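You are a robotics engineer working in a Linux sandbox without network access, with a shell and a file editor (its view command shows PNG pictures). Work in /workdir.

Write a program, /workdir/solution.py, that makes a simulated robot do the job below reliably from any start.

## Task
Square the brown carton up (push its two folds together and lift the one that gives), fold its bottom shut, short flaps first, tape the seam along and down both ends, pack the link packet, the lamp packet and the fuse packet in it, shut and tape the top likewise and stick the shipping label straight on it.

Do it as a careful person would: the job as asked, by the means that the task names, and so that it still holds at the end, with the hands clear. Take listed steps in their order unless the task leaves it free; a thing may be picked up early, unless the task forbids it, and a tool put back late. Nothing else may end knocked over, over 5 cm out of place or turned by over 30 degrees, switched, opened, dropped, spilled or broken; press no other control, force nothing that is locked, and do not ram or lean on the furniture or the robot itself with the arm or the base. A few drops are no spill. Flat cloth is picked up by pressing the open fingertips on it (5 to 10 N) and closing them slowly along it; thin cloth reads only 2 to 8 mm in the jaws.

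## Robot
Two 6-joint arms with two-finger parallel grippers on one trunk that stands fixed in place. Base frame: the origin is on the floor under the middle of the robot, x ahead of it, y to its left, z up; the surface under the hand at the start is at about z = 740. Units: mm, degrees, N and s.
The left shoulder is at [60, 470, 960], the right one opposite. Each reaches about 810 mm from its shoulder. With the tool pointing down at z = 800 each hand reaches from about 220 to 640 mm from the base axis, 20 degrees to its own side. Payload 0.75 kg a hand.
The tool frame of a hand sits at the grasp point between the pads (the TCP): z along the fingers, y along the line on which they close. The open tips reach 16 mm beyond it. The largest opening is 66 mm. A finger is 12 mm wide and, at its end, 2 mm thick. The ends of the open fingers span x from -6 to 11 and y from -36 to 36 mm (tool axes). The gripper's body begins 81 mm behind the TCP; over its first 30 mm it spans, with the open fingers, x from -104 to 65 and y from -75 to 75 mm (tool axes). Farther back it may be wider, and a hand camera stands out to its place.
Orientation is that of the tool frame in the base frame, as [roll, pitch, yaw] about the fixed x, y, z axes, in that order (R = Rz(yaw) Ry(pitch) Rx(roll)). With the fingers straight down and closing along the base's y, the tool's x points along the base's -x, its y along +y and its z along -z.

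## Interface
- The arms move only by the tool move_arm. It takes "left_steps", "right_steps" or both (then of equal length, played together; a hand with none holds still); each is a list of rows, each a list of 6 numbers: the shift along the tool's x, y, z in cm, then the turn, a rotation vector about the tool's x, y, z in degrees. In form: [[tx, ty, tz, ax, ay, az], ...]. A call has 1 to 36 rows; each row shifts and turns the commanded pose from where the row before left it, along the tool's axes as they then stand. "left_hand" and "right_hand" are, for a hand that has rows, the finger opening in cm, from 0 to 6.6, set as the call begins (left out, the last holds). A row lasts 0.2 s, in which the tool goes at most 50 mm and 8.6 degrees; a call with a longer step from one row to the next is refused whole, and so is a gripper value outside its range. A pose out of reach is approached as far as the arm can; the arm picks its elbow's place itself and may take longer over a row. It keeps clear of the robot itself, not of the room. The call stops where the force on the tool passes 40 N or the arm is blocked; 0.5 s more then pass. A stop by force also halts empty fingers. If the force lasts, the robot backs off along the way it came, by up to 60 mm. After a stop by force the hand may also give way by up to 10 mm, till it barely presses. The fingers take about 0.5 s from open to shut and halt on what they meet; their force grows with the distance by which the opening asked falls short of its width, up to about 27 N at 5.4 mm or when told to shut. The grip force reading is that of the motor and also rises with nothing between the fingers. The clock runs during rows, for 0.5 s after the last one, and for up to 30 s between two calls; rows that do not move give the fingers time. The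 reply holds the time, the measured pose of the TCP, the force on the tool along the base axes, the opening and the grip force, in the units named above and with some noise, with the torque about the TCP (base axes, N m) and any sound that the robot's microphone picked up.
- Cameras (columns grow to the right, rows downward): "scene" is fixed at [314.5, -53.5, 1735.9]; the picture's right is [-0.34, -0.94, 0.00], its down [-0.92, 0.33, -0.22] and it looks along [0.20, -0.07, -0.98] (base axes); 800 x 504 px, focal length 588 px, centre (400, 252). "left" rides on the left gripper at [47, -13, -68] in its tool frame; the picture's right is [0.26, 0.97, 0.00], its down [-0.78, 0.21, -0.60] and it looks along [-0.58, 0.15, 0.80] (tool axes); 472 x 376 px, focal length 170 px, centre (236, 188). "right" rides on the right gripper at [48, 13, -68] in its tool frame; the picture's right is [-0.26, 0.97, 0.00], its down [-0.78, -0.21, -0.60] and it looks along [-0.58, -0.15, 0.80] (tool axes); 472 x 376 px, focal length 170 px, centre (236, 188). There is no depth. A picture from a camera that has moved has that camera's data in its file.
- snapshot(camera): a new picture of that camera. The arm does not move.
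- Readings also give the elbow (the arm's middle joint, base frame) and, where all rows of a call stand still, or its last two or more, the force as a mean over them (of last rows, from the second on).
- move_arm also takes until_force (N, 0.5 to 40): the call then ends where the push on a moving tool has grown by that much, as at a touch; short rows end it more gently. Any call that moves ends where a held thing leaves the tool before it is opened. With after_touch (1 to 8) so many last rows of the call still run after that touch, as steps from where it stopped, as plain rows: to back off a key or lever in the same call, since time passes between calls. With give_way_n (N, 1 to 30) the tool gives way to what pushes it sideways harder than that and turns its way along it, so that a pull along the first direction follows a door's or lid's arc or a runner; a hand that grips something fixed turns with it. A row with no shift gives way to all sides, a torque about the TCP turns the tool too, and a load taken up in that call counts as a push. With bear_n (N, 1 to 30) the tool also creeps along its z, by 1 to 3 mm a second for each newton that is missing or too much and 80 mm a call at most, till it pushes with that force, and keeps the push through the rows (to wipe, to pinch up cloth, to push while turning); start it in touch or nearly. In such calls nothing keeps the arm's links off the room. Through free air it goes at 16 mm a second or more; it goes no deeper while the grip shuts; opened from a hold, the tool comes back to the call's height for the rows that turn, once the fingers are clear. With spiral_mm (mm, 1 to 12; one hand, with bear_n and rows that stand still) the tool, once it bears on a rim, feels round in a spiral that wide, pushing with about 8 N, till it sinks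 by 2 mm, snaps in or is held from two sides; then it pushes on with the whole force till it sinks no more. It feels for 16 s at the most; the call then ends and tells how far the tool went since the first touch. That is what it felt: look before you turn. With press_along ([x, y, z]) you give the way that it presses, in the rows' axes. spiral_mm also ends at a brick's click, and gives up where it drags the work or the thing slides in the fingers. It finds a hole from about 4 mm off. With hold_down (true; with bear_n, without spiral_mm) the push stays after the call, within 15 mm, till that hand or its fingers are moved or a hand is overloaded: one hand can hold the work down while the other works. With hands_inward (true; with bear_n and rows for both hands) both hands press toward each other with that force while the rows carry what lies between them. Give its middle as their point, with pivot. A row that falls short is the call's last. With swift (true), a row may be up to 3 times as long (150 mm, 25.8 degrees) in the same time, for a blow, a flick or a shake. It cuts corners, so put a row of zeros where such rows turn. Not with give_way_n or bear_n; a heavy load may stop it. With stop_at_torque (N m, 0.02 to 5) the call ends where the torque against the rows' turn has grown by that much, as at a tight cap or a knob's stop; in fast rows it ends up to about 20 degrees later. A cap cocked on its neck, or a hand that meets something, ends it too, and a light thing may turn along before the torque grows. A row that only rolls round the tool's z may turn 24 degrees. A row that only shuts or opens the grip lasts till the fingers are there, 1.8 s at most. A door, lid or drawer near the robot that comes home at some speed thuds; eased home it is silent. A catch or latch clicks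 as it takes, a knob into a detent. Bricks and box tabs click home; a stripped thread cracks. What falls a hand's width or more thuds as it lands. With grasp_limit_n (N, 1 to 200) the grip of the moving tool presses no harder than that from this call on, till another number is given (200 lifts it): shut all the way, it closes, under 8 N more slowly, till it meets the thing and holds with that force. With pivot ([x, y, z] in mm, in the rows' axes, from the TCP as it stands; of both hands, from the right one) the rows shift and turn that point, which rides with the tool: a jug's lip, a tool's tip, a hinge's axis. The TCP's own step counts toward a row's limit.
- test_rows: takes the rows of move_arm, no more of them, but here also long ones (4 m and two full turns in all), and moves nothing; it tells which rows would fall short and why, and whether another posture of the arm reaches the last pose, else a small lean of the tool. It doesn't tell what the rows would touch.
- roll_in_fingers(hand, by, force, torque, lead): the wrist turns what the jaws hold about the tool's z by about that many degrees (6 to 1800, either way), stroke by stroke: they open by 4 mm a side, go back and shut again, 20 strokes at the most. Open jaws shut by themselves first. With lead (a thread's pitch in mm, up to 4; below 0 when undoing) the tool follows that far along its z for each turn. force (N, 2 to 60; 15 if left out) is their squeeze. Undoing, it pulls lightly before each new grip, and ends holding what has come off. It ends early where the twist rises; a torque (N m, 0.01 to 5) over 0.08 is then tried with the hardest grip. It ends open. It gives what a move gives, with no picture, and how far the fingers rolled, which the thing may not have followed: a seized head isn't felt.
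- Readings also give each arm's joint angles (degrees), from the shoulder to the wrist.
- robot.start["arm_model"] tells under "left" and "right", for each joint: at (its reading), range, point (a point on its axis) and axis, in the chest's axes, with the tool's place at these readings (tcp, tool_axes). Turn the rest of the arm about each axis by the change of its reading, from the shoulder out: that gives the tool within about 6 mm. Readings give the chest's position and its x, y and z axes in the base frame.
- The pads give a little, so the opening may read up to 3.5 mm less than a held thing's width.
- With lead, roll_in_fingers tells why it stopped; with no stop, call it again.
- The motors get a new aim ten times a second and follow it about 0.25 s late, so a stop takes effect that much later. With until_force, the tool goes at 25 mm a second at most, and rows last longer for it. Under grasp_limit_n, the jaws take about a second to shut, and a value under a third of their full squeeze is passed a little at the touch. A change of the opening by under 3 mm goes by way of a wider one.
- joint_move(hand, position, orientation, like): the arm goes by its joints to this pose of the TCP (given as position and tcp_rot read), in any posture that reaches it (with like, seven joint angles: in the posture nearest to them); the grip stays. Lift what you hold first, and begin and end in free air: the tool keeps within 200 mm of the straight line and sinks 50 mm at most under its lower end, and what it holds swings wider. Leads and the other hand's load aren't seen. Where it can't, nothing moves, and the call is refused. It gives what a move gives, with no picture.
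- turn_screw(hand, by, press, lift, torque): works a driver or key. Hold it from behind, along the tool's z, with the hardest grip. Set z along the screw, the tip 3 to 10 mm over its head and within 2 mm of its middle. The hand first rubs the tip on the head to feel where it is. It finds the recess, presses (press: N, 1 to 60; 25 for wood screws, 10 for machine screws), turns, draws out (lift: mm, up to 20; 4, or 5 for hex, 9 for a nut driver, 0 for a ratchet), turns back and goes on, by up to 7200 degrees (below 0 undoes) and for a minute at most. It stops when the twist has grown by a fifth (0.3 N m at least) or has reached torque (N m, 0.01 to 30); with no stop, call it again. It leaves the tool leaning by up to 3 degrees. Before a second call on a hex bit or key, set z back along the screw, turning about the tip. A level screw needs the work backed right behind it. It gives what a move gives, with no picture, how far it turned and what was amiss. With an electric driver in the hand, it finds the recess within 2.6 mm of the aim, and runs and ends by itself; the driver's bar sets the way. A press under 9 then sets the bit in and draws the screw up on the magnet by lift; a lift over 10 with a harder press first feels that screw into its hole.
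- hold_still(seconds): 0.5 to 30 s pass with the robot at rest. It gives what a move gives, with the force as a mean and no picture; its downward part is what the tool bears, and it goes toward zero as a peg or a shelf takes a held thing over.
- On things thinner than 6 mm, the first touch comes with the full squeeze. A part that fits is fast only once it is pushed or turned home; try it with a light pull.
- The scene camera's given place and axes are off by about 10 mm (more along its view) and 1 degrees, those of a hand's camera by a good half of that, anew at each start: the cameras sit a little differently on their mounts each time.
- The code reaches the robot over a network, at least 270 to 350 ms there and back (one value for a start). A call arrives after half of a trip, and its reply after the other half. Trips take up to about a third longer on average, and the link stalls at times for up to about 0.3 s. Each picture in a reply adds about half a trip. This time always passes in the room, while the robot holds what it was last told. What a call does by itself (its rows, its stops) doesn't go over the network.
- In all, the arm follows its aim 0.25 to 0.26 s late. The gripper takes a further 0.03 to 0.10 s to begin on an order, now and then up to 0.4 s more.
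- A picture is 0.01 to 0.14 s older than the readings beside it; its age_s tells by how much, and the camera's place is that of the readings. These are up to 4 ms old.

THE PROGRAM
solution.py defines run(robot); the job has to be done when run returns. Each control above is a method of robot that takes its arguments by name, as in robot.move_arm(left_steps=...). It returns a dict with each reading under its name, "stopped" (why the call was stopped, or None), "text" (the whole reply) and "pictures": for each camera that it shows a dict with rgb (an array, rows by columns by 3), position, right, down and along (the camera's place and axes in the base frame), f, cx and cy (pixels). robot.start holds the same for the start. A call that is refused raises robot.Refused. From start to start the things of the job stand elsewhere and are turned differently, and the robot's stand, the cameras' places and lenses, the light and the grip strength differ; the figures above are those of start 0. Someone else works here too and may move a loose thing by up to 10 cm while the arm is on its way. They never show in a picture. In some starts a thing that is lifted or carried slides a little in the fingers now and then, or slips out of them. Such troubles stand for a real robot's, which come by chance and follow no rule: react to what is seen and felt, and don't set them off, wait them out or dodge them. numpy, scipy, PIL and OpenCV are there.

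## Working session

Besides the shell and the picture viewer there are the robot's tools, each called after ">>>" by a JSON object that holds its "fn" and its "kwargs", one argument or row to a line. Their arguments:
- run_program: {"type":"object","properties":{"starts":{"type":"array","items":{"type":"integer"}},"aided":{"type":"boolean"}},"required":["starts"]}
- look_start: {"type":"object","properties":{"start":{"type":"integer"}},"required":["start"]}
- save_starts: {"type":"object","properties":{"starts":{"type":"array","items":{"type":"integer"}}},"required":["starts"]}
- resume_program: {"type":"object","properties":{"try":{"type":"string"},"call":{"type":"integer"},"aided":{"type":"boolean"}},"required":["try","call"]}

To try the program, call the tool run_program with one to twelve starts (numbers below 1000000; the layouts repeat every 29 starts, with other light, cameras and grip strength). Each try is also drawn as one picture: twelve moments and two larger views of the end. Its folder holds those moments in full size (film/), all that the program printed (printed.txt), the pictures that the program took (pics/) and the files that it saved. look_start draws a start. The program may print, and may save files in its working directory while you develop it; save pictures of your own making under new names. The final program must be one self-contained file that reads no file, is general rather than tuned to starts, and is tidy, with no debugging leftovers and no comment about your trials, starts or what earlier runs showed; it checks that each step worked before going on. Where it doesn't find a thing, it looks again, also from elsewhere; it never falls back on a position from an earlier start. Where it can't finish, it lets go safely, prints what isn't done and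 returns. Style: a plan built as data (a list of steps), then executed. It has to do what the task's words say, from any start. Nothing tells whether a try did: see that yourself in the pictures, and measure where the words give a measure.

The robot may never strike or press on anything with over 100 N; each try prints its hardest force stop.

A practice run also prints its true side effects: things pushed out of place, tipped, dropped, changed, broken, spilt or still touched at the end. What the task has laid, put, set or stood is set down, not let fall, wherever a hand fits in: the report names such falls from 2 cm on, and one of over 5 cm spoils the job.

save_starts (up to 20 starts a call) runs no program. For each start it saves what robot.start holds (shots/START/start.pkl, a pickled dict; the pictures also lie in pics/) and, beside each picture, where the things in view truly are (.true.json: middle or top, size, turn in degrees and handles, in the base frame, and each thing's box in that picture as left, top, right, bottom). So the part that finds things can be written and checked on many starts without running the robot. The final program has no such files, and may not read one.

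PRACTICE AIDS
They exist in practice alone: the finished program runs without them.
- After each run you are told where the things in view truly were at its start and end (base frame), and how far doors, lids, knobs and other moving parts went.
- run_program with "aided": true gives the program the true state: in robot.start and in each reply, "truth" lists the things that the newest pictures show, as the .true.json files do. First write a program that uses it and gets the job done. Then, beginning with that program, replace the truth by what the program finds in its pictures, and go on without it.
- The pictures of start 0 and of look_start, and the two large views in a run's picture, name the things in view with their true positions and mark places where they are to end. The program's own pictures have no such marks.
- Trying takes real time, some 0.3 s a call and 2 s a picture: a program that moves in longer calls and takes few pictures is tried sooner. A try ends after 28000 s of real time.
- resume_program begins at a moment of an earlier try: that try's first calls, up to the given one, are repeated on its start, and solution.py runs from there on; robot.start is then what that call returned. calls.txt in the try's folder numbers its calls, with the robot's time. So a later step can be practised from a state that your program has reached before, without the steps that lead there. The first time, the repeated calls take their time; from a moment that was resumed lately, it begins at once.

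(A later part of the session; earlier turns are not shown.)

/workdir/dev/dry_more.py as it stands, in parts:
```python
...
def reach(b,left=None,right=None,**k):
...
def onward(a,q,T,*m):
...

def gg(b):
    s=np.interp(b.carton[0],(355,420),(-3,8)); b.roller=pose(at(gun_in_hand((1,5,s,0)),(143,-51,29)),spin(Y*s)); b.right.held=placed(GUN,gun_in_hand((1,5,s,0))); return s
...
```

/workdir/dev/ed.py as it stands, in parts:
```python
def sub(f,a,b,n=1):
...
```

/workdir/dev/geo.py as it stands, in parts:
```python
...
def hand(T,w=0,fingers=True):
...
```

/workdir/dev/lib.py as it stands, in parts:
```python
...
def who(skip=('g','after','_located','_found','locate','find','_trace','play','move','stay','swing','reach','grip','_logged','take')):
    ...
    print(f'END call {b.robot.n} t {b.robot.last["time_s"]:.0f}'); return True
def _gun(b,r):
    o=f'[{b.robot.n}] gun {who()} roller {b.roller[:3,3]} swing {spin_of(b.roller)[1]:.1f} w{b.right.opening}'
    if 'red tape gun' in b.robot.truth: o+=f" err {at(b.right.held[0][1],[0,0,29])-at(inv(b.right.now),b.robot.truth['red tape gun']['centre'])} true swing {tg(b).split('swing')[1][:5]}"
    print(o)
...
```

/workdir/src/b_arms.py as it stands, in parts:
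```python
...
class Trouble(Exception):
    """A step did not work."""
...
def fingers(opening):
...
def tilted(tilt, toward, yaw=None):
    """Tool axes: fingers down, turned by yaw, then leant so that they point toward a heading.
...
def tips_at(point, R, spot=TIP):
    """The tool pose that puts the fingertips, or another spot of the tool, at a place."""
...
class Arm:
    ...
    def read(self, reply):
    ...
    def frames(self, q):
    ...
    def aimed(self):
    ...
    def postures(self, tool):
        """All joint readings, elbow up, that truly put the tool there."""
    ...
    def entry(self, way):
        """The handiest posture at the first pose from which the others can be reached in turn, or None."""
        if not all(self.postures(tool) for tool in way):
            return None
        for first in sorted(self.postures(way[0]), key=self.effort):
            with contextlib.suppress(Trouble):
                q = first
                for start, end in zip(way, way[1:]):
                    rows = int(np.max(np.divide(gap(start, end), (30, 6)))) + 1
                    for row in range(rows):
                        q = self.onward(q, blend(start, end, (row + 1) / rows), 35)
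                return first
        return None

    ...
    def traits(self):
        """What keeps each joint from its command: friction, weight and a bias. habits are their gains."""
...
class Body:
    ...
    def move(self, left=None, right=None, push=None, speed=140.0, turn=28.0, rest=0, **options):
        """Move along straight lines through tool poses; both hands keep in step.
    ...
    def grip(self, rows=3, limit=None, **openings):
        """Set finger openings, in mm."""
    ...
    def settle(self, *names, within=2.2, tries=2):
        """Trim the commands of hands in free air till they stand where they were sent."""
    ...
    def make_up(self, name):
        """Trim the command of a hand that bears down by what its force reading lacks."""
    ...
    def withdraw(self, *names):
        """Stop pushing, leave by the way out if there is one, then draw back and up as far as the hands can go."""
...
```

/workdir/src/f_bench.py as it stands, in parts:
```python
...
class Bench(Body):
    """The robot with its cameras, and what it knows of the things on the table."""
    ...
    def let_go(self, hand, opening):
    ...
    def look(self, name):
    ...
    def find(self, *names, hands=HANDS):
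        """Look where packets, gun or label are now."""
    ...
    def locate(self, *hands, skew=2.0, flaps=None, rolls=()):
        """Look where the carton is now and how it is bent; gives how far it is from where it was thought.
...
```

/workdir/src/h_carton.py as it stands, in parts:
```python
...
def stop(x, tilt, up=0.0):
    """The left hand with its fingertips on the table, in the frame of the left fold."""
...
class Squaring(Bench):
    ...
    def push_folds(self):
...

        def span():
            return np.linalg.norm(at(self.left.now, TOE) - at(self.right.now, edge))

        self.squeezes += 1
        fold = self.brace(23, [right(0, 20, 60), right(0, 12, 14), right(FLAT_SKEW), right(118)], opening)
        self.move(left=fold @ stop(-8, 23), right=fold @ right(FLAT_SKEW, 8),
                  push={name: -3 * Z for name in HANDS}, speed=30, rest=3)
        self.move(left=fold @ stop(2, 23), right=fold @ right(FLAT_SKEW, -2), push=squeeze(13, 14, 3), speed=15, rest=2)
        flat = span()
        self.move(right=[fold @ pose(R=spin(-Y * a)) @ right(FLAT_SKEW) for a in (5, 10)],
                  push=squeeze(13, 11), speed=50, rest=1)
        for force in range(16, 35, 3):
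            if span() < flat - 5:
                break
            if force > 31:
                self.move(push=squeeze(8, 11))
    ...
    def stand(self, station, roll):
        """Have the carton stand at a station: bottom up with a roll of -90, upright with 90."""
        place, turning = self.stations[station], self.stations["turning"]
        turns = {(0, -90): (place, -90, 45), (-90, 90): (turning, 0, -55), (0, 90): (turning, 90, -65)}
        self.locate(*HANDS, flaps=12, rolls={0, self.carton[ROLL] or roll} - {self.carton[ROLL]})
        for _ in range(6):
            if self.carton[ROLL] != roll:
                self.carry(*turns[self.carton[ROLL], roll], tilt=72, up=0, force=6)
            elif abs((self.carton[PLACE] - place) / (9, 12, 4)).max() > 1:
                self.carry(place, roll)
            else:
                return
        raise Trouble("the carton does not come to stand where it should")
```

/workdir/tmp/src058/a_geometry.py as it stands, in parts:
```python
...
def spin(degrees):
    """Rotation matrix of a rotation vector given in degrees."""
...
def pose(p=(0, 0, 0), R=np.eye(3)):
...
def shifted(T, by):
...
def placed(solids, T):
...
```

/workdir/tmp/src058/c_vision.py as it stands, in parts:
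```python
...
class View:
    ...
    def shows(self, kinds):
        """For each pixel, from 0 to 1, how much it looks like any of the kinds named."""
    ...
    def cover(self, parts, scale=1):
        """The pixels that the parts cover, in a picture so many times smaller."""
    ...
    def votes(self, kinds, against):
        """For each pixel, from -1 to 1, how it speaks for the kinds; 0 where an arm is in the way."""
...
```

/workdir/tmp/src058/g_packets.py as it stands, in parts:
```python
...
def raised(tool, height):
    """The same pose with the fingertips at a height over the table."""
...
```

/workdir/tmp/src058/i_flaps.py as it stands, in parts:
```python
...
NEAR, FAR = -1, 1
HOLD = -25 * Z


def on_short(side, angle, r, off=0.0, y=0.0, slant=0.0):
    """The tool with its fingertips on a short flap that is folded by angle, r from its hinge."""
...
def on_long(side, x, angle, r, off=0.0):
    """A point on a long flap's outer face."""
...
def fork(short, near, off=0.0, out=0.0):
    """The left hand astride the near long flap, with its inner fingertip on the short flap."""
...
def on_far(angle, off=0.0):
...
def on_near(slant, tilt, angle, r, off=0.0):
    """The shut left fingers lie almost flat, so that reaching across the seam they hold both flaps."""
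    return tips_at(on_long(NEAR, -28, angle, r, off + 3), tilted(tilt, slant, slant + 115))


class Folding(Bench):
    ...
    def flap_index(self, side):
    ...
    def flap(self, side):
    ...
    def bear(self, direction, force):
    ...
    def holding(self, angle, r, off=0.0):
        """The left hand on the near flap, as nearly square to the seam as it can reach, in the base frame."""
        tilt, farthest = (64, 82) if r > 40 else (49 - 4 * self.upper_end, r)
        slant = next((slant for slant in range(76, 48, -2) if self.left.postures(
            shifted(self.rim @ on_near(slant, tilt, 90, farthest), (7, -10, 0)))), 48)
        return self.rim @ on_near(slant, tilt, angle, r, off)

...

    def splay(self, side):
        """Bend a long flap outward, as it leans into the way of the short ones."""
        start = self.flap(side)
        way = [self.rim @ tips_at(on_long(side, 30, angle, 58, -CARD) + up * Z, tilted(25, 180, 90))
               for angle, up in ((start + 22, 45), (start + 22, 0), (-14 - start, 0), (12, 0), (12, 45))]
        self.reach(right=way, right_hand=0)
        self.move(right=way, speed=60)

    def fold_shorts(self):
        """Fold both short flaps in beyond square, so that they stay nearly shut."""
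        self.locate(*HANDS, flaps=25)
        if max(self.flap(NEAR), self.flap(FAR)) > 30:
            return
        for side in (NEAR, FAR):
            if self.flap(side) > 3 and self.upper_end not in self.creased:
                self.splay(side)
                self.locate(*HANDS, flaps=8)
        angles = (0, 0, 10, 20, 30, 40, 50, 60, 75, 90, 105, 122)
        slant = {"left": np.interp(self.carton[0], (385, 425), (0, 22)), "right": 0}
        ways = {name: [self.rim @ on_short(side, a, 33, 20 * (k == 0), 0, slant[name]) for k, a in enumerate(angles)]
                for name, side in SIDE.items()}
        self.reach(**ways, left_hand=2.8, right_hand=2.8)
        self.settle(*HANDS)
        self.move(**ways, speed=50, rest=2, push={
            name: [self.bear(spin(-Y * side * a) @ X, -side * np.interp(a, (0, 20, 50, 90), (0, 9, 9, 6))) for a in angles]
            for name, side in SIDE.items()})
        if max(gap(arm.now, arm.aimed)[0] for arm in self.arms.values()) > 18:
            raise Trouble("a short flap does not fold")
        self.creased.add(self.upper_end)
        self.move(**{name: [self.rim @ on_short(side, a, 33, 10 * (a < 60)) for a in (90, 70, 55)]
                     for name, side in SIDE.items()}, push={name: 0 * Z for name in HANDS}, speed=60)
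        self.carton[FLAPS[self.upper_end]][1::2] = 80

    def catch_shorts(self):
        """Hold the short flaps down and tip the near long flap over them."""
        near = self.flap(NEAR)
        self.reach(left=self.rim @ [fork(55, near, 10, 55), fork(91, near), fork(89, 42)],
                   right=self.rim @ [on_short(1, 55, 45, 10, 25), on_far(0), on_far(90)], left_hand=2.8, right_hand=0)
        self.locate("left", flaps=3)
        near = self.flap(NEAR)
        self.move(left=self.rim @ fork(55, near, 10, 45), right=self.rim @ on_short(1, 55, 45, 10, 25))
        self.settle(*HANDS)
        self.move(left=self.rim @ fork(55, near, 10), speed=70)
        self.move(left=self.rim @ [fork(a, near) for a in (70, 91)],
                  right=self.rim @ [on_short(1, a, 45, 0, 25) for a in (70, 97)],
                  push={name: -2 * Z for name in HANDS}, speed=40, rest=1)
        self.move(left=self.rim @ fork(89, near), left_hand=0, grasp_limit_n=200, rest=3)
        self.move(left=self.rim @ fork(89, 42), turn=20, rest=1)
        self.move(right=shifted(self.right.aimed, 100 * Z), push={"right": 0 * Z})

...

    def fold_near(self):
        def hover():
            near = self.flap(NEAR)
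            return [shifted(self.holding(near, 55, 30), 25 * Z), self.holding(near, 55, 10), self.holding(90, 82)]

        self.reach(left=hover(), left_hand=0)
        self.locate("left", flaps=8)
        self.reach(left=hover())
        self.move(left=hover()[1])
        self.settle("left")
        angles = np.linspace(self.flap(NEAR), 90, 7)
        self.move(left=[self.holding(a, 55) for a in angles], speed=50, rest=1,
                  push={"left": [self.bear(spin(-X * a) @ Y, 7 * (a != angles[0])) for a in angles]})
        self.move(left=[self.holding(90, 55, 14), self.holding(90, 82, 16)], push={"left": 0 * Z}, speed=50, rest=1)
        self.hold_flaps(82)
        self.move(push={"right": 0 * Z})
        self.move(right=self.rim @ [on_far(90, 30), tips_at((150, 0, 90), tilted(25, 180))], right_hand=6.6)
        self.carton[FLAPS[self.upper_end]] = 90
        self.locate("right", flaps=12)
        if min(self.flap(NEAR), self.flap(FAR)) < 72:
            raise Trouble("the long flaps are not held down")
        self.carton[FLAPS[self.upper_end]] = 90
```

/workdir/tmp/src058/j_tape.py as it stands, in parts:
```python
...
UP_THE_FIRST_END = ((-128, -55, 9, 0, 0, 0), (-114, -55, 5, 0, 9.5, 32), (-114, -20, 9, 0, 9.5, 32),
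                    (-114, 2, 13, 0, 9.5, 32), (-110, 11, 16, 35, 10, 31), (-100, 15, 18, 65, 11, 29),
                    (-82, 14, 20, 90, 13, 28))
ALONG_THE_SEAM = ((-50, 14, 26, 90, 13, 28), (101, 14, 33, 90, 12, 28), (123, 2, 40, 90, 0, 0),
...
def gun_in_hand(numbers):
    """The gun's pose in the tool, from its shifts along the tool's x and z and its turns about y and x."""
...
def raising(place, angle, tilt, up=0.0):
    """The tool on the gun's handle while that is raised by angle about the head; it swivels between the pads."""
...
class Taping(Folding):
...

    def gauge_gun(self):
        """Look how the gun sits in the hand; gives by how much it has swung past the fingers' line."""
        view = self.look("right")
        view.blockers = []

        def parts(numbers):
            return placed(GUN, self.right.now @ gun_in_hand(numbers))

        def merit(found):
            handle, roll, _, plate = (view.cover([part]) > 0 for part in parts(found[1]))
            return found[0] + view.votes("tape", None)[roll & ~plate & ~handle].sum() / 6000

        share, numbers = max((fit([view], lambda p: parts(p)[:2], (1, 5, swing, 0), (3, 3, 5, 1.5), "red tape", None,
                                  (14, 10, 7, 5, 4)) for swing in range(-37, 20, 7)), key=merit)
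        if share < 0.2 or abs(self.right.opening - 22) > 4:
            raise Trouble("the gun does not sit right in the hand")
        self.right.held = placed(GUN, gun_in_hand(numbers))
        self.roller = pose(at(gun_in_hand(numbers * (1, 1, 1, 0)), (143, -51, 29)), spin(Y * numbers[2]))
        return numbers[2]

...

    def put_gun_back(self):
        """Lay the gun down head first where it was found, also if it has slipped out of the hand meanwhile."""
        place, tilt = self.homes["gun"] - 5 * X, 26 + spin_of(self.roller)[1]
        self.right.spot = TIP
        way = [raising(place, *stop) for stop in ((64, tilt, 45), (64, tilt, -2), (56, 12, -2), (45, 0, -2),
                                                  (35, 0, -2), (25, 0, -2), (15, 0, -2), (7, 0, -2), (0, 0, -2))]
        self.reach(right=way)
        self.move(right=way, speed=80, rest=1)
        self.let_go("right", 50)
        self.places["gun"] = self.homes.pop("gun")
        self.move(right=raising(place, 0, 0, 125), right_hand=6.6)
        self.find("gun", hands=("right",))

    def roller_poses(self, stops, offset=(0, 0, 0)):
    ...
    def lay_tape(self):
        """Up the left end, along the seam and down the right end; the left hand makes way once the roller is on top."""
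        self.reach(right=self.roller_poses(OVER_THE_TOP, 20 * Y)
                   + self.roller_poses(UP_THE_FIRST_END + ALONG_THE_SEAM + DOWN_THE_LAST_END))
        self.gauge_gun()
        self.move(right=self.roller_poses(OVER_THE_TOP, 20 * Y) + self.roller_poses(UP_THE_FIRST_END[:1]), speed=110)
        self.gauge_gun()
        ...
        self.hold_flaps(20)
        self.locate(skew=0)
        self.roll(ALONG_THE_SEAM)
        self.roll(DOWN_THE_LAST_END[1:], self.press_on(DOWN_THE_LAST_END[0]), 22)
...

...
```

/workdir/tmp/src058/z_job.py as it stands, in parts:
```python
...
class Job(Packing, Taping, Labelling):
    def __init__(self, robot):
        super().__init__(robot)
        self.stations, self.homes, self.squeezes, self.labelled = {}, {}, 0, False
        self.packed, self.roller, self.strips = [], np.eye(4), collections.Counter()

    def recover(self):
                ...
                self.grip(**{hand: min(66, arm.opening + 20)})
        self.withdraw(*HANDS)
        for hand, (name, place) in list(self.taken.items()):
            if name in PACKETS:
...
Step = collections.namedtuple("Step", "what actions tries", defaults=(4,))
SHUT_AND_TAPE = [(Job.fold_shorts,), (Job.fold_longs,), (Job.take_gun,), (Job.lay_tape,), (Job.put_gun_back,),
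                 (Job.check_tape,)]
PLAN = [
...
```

```bash
cd /workdir && python - <<'E'
import sys; sys.path.insert(0,'dev')
from ed import sub
sub('h','tilt=72, up=0, force=6)','tilt=72, up=6 * (self.carton[ROLL] == 0 < roll), force=6)')
sub('h','''        self.move(left=fold @ stop(2, 23), right''','''        if self.right.force[2] > 11:
            self.make_up("right")
        self.move(left=fold @ stop(2, 23), right''')
sub('i','tips_at(on_long(NEAR, -28, angle, r, off + 3), tilted(tilt, slant, slant + 115))','tips_at(on_long(NEAR, -25, angle, r, off + 2), tilted(tilt, slant, slant + 98))')
sub('i','''(64, 82) if r > 40 else (49 - 4 * self.upper_end, r)
        slant = next((slant for slant in range(76, 48, -2) if self.left.postures(
            shifted(self.rim @ on_near(slant, tilt, 90, farthest), (7, -10, 0)))), 48)''','''(67, 82) if r > 40 else (48 - 5 * self.upper_end, r)
        slant = next((slant for slant in range(78, 48, -1) if self.left.postures(
            shifted(self.rim @ on_near(slant, tilt, 90, farthest), (5, -8, 0)))), 48)''')
s=open('src/i_flaps.py').read()
a=s.index('    def catch_shorts'); b=s.index('    def fold_near')
s=s[:a]+'''    def catch_shorts(self, onward):
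        """Hold the short flaps down and tip the near long flap over them; the right hand is then to go onward."""
        near = self.flap(NEAR)
        self.reach(left=self.rim @ [fork(55, near, 10, 55), fork(91, near), fork(89, 42)],
                   right=self.rim @ [on_short(1, 55, 45, 10, 25), *onward], left_hand=2.8, right_hand=0)
        self.locate("left", flaps=3)
        near = self.flap(NEAR)
        self.move(left=self.rim @ fork(55, near, 10, 45), right=self.rim @ on_short(1, 55, 45, 10, 25))
        self.settle(*HANDS)
        self.left.way_out = self.rim @ [fork(55, near, 10, 55)]
        self.move(left=self.rim @ fork(55, near, 10), speed=70)
        self.move(left=self.rim @ [fork(a, near) for a in (70, 91)],
                  right=self.rim @ [on_short(1, a, 45, 0, 25) for a in (70, 97)],
                  push={name: -2 * Z for name in HANDS}, speed=40, rest=1)
        self.move(left=self.rim @ fork(89, near), left_hand=0, grasp_limit_n=200, rest=3)
        self.left.way_out = self.rim @ [fork(89, 25) @ pose(-9 * Y), fork(89, 25, 0, 45) @ pose((0, -9, -20))]
        self.move(left=self.rim @ fork(89, 42), turn=20, rest=1)
        self.carton[self.flap_index(NEAR)] = 18
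        self.move(right=shifted(self.right.aimed, 100 * Z), push={"right": 0 * Z})

    def fold_far(self):
        """Fold the far long flap and hold it. If a long flap already lies over the short ones, they need no catching."""
        forked, far = max(self.flap(NEAR), self.flap(FAR)) <= 30, self.flap(FAR)
        way = [shifted(on_far(far, 15), 45 * Z), on_far(far, 10), on_far(90)]
        if forked:
            self.catch_shorts([shifted(way[0], 8 * Y), *way])
        else:
            self.reach(right=self.rim @ way, right_hand=0)
        self.move(right=self.rim @ way[:2])
        self.settle("right")
        yielded = 0 * Z
        for angles in np.split(np.linspace(far, 90, 9), 3):
            pushes = np.array([self.bear(spin(X * max(a - 10, 25)) @ Y, -9 * (a != far)) if forked else (far - a) / 5 * Z
                               for a in angles])
            self.move(right=[shifted(self.rim @ on_far(a), yielded) for a in angles], speed=25,
                      push={"right": pushes, "left": (pushes * (-0.75, -0.75, 0) - 3 * Z) * forked})
            yielded = (at(self.left.now, TIP) - at(self.left.aimed, TIP)) * (1, 1, 0) * forked
            if np.linalg.norm(yielded) > 22:
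                raise Trouble("the carton gives way to the push on its far flap")
        self.move(push={"right": -20 * Z}, rest=1)
        if at(inv(self.rim) @ self.right.now, HEEL)[2] > 17:
            raise Trouble("the far flap does not fold")
        self.carton[self.flap_index(FAR)] = 90
        if forked:
            self.move(left=self.rim @ fork(89, 25), push={"left": 0 * Z})
            self.move(left=self.left.way_out[0], left_hand=2.2, rest=1)
            self.move(left=self.left.way_out[1], speed=50)
            self.left.way_out = []

'''+s[b:]
open('src/i_flaps.py','w').write(s)
sub('i','''    def fold_near(self):
        def hover():
            near = self.flap(NEAR)
            return [shifted(self.holding(near, 55, 30), 25 * Z), self.holding(near, 55, 10), self.holding(90, 82)]
''','''    def fold_near(self):
        """Fold the near long flap, and end with the left fingers holding both down."""
        def near():
            return min(self.flap(NEAR), SPRUNG)

        def hover():
            return [shifted(self.holding(near(), 55, 30), 25 * Z), self.holding(near(), 55, 10), self.holding(90, 82),
                    self.holding(90, 20)]
''')
sub('i','np.linspace(self.flap(NEAR), 90, 7)','np.linspace(near(), 90, 7)')
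sub('i','''HOLD = -25 * Z
''','''HOLD = -25 * Z      # the left hand's push on the shut flaps
SPRUNG = 45.0       # a flap that has been shut springs back no farther than to this angle
''')
sub('i','''    def splay(self, side):''','''    def let_flaps_spring(self):
        """Take the upper long flaps to be as far open as they may be: from above, half shut looks like shut."""
        self.carton[FLAPS[self.upper_end]][::2] = np.minimum(self.carton[FLAPS[self.upper_end]][::2], SPRUNG)

    def splay(self, side):''')
sub('i','''        self.locate(*HANDS, flaps=25)
''','''        self.locate(*HANDS, flaps=25)
        self.let_flaps_spring()
''')
sub('z','''(Job.fold_longs,), (Job.take_gun,), (Job.lay_tape,), (Job.put_gun_back,),
                 (Job.check_tape,)]''','''(Job.fold_far,), (Job.fold_near,), (Job.take_gun,), (Job.lay_tape,),
                 (Job.put_gun_back,), (Job.check_tape,)]''')
sub('z','''        self.withdraw(*HANDS)
''','''        if self.left.push[2] < HOLD[2] / 2 and self.creased:
            self.let_flaps_spring()
        self.withdraw(*HANDS)
''')
# tape
sub('j','''                    (-114, 2, 13, 0, 9.5, 32), (-110, 11, 16, 35, 10, 31), (-100, 15, 18, 65, 11, 29),
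                    (-82, 14, 20, 90, 13, 28))''','''                    (-114, 4, 12, 0, 9.5, 32), (-110, 13, 14, 30, 10, 31), (-100, 16, 15, 65, 11, 29),
                    (-86, 14, 15, 90, 13, 28))''')
s=open('src/j_tape.py').read()
a=s.index('    def gauge_gun'); b=s.index('    def put_gun_back')
s=s[:a]+'''    def gauge_gun(self, pry=0.0):
        """Look how the gun, canted by about pry, sits in the hand; gives how far it has swung past the fingers' line."""
        view = self.look("right")
        view.blockers = []
        orange, red = view.shows("tape") + view.votes("tape card", None), view.votes("red", None)

        def parts(numbers):
            return placed(GUN, self.right.now @ gun_in_hand(numbers))

        def merit(numbers):
            handle, roll, _, plate = (view.cover([part]) > 0 for part in parts(numbers))
            return orange[roll & ~plate & ~handle].sum() + 0.3 * red[handle].sum()

        guess = max(((0, 5, swing, pry) for swing in range(-36, 36)), key=merit)
        view.blockers = parts(guess)[3:]
        share, numbers = fit([view], lambda p: parts(p)[:2], guess, (1, 3, 3, 1.5), "red tape card", None, (8, 5, 4))
        if share < 0.12 or not self.has_gun():
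            raise Trouble("the gun does not sit right in the hand")
        self.right.held = placed(GUN, gun_in_hand(numbers))
        self.roller = pose(at(gun_in_hand(numbers * (1, 1, 1, 0)), (143, -51, 29)), spin(Y * numbers[2]))
        return numbers[2]

    def has_gun(self):
        return 19 < self.right.opening < 28

    def raise_gun(self):
        """Raise the gun by its handle; gives whether it is in the hand."""
        def way():
            return [raising(self.places["gun"], *stop) for stop in (
                (0, 0, 75), (0, 0), (12, 0), (25, 0), (40, 5), (55, 14), (55, 20, 50))]

        if "gun" not in self.places:
            self.find("gun", hands=("right",))
        self.reach(right=shifted(way()[0], 50 * Z), right_hand=6.6)
        self.find("gun", hands=("right",))
        if self.gun_home is None or np.linalg.norm((self.places["gun"] - self.gun_left)[:2]) > 25:
            self.gun_home = self.gun_left = self.places["gun"]
        self.reach(right=way())
        self.move(right=way()[1], right_hand=5, speed=80)
        self.settle("right")
        self.grip(6, 200, right=0)
        if self.has_gun():
            lift, self.taken["right"] = way()[2:], ("gun", self.places.pop("gun"))
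            self.right.held = placed(GUN, gun_in_hand((0, 5, 0, 0)))
            self.move(right=lift, speed=90)
        if self.has_gun():
            return True
        self.leave_gun()
        return False

    def leave_gun(self):
        self.let_go("right", 50)
        self.move(right=raised(self.right.aimed, max(140, self.right.aimed[2, 3] - TABLE)), right_hand=6.6)
        self.find("gun", hands=("right",))
        self.gun_left = self.places["gun"]

    def take_gun(self):
        """Raise the gun, and tilt the hand till the gun's weight has swung it in line with the fingers.

        For a carton that stands farther off, it is to swing a little beyond, which brings the wrist nearer.
        """
        def aloft(tilt):
            return tips_at((535, self.taken["right"][1][1], TABLE + 300), tilted(tilt, 0))

        if not any(self.raise_gun() for _ in range(3)):
            raise Trouble("the gun does not stay in the fingers")
        tilt, wanted = 22, np.interp(self.carton[0], (355, 420), (-2, 10))
        for _ in range(4):
            self.move(right=aloft(tilt), rest=2)
            swing = self.gauge_gun()
            if swing > wanted - 4:
                break
            tilt = min(62, tilt - swing + wanted)
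        self.move(right=aloft(min(tilt, 22)))

'''+s[b:]
open('src/j_tape.py','w').write(s)
sub('j','''self.homes["gun"] - 5 * X''','''self.gun_home - 5 * X''')
sub('j','''        self.let_go("right", 50)
        self.places["gun"] = self.homes.pop("gun")
        self.move(right=raising(place, 0, 0, 125), right_hand=6.6)
        self.find("gun", hands=("right",))
''','''        self.leave_gun()
''')
sub('j','''        self.locate(skew=0)
''','''        with contextlib.suppress(Trouble):
            self.gauge_gun(-7)
            self.locate("right", skew=0)
''')
sub('z','''        self.stations, self.homes, self.squeezes, self.labelled = {}, {}, 0, False
''','''        self.stations, self.squeezes, self.labelled = {}, 0, False
        self.gun_home = self.gun_left = None
''')
E
sed -i 's/^def gg(b):/def gg(b,*a):/' dev/dry_more.py; sed -i 's/^def _gun(b,r):/def _gun(b,r,*a):/' dev/lib.py
cat >> dev/dry_more.py <<'E'
def fnd(b,*n,**k):
    if 'gun' in n and 'gun' not in b.places: b.places['gun']=b.gun_home.copy()
Bench.find=fnd
_order=Arm.order
def order(a,q):
    T=_order(a,q); d=np.linalg.norm(T[:3,3]-a.frames(q + (a.habits * a.traits()).sum(1) + a.bent + a.trim)[-1][:3,3])
    if d>.1: w=who(('order','play','move','stay','swing','follow','reach','roll')); WORST[w,'beam']=min(WORST.get((w,'beam'),0),-d)
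    return T
Arm.order=order
E
(V=1 python dev/dry.py 20 0 3 5 7 10 > tmp/d1.txt 2>&1 &  V=1 python dev/dry.py 20 1 12 13 15 16 > tmp/d2.txt 2>&1; wait); cat tmp/d1.txt tmp/d2.txt | sed -E 's/   (link|lamp|fuse) [lr] [0-9]+ \[[^]]*\]//g' | cut -c1-420
```

```text
0 [298.5 274.6   0.1] ok 299 calls 773 s cpu 10 [[365.0, -160.0], [394.0, -165.0], [391.0, -174.0], [359.0, -5.0]]
    push_folds:132 lthings -0, push_folds:135 lthings -0, overbend:153 lthings -0, fold_near:168 lreach -3, hold_flaps:59 lreach -8, hold_flaps:61 lreach -7, make_up:445 lreach -7, lay_tape:158 rreach -8, g:141 lreach -7, g:141 rreach -8, g:141 arms -23, lay_tape:166 arms -23, lay_tape:166 lreach -2, lay_tape:167 arms -21, lay_tape:167 lreach -9, withdraw:449 lreach -7, withdraw:458 lreach -14, follow:315 lreach -14
3 [343.4 250.9  -0.7] ok 313 calls 801 s cpu 25 [[400.0, -185.0], [438.0, -165.0], [425.0, -162.0], [403.0, -5.0]]
    follow:315 lreach -8, pick_packet:95 lreach -4, pick_packet:97 lreach -1, pick_packet:98 lreach -1, pick_packet:102 lreach -6, push_folds:132 lthings -0, push_folds:135 lthings -0, overbend:153 lthings -0, catch_shorts:118 lreach -8, fold_far:136 lreach -8, fold_far:146 lreach -3, fold_near:168 lreach -4, hold_flaps:59 lreach -4, hold_flaps:61 lreach -4, make_up:445 lreach -4, lay_tape:158 rreach -12, g:141 lreac
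5 [200.3 277.8  -0.5] ok 309 calls 799 s cpu 10 [[300.0, -165.0], [355.0, -165.0], [368.0, -178.0], [347.0, -5.0]]
    follow:315 rreach -0, pick_packet:102 rreach -0, push_folds:132 lthings -0, push_folds:135 lthings -0, overbend:153 lthings -0, follow:315 lreach -14, fold_near:168 lreach -5, hold_flaps:59 lreach -8, hold_flaps:61 lreach -7, make_up:445 lreach -7, lay_tape:158 rreach -11, g:141 lreach -7, g:141 rreach -11, g:141 arms -23, lay_tape:166 arms -23, lay_tape:166 lreach -4, lay_tape:167 arms -21, lay_tape:167 lreach -
7 [292.2 272.3  -0.1] ok 297 calls 768 s cpu 9 [[365.0, -165.0], [392.0, -165.0], [384.0, -176.0], [355.0, -5.0], [384.0, -176.0]]
    follow:315 lreach -12, set_packet:112 lreach -2, set_packet:115 lreach -3, push_folds:132 lthings -0, push_folds:135 lthings -0, overbend:153 lthings -0, fold_near:168 lreach -4, hold_flaps:59 lreach -7, hold_flaps:61 lreach -5, make_up:445 lreach -5, lay_tape:158 rreach -11, g:141 lreach -5, g:141 rreach -10, g:141 arms -23, lay_tape:166 arms -23, lay_tape:166 lreach -3, lay_tape:167 arms -21, lay_tape:167 lreac
10 [240.1 324.4  -0.3] ok 280 calls 722 s cpu 8 [[365.0, -160.0], [392.0, -165.0], [368.0, -178.0], [355.0, -5.0]]
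    follow:315 lreach -14, lay_straight:73 lreach -3, lay_straight:74 lreach -2, push_folds:132 lthings -0, push_folds:135 lthings -0, overbend:153 lthings -0, fold_near:168 lreach -5, hold_flaps:59 lreach -8, hold_flaps:61 lreach -7, make_up:445 lreach -7, lay_tape:158 rreach -11, g:141 lreach -7, g:141 rreach -11, g:141 arms -23, lay_tape:166 arms -23, lay_tape:166 lreach -4, lay_tape:167 arms -21, lay_tape:167 lre
1 [244.1 326.4   0.6] ok 290 calls 745 s cpu 9 [[365.0, -160.0], [392.0, -165.0], [368.0, -178.0], [355.0, -5.0]]
    push_folds:132 lthings -0, push_folds:135 lthings -0, overbend:153 lthings -0, follow:315 lreach -14, fold_near:168 lreach -5, hold_flaps:59 lreach -8, hold_flaps:61 lreach -7, make_up:445 lreach -7, lay_tape:158 rreach -11, g:141 lreach -7, g:141 rreach -11, g:141 arms -23, lay_tape:166 arms -23, lay_tape:166 lreach -4, lay_tape:167 arms -21, lay_tape:167 lreach -9, withdraw:449 lreach -7, withdraw:458 lreach -1
12 [195.2 272.4   0.2] ok 289 calls 743 s cpu 9 [[325.0, -165.0], [374.0, -165.0], [368.0, -178.0], [355.0, -5.0]]
    push_folds:132 lthings -0, push_folds:135 lthings -0, overbend:153 lthings -0, follow:315 lreach -14, fold_near:168 lreach -5, hold_flaps:59 lreach -8, hold_flaps:61 lreach -7, make_up:445 lreach -7, lay_tape:158 rreach -11, g:141 lreach -7, g:141 rreach -11, g:141 arms -23, lay_tape:166 arms -23, lay_tape:166 lreach -4, lay_tape:167 arms -21, lay_tape:167 lreach -9, withdraw:449 lreach -7, withdraw:458 lreach -1
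13 [200.  273.7  -0.3] ok 289 calls 743 s cpu 9 [[340.0, -160.0], [389.0, -165.0], [368.0, -178.0], [355.0, -5.0]]
    follow:315 lreach -14, pick_packet:95 lreach -7, pick_packet:97 lreach -5, pick_packet:98 lreach -4, pick_packet:102 lreach -9, push_folds:132 lthings -0, push_folds:135 lthings -0, overbend:153 lthings -0, fold_near:168 lreach -5, hold_flaps:59 lreach -8, hold_flaps:61 lreach -7, make_up:445 lreach -7, lay_tape:158 rreach -11, g:141 lreach -7, g:141 rreach -11, g:141 arms -23, lay_tape:166 arms -23, lay_tape:166
15 [295.8 271.8  -0.3] ok 299 calls 770 s cpu 10 [[365.0, -165.0], [392.0, -165.0], [388.0, -175.0], [356.0, -5.0]]
    follow:315 lreach -11, push_folds:132 lthings -0, push_folds:135 lthings -0, overbend:153 lthings -0, fold_near:168 lreach -4, hold_flaps:59 lreach -6, hold_flaps:61 lreach -5, make_up:445 lreach -5, lay_tape:158 rreach -12, g:141 lreach -5, g:141 rreach -12, g:141 arms -23, lay_tape:166 arms -23, lay_tape:166 lreach -2, lay_tape:167 arms -21, lay_tape:167 lreach -7, withdraw:449 lreach -5, withdraw:458 lreach -1
16 [245.2 325.4  -0.2] ok 289 calls 744 s cpu 9 [[365.0, -160.0], [392.0, -165.0], [368.0, -178.0], [355.0, -5.0]]
    push_folds:132 lthings -0, push_folds:135 lthings -0, overbend:153 lthings -0, follow:315 lreach -14, fold_near:168 lreach -5, hold_flaps:59 lreach -8, hold_flaps:61 lreach -7, make_up:445 lreach -7, lay_tape:158 rreach -11, g:141 lreach -7, g:141 rreach -11, g:141 arms -23, lay_tape:166 arms -23, lay_tape:166 lreach -4, lay_tape:167 arms -21, lay_tape:167 lreach -9, withdraw:449 lreach -7, withdraw:458 lreach -1
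```

```bash
cd /workdir; cat solution.py; ls; ls src dev; wc -l src/*
```

```text
import sys; sys.path.insert(0,'/workdir/dev')
from lib import *
def run(robot):
    b=begin(robot); steps(b,tries=3)
ck
dev
pics
runs
shots
solution.py
src
start0
tmp
dev:
__pycache__
base.py
dry.py
dry_more.py
ed.py
exp.py
flaps028.py
geo.py
lg.sh
lib.py
savelayout.py
src_old
sum.sh
tape031.py
tape034.py
tape039.py
tapes.py
tc.sh
w1.sh
walls.py

src:
a_geometry.py
b_arms.py
c_vision.py
d_things.py
e_calibrate.py
f_bench.py
g_packets.py
h_carton.py
i_flaps.py
j_tape.py
k_label.py
z_job.py
   151 src/a_geometry.py
   461 src/b_arms.py
   222 src/c_vision.py
   112 src/d_things.py
    70 src/e_calibrate.py
   145 src/f_bench.py
   167 src/g_packets.py
   227 src/h_carton.py
   178 src/i_flaps.py
   197 src/j_tape.py
   117 src/k_label.py
    69 src/z_job.py
  2116 total
```

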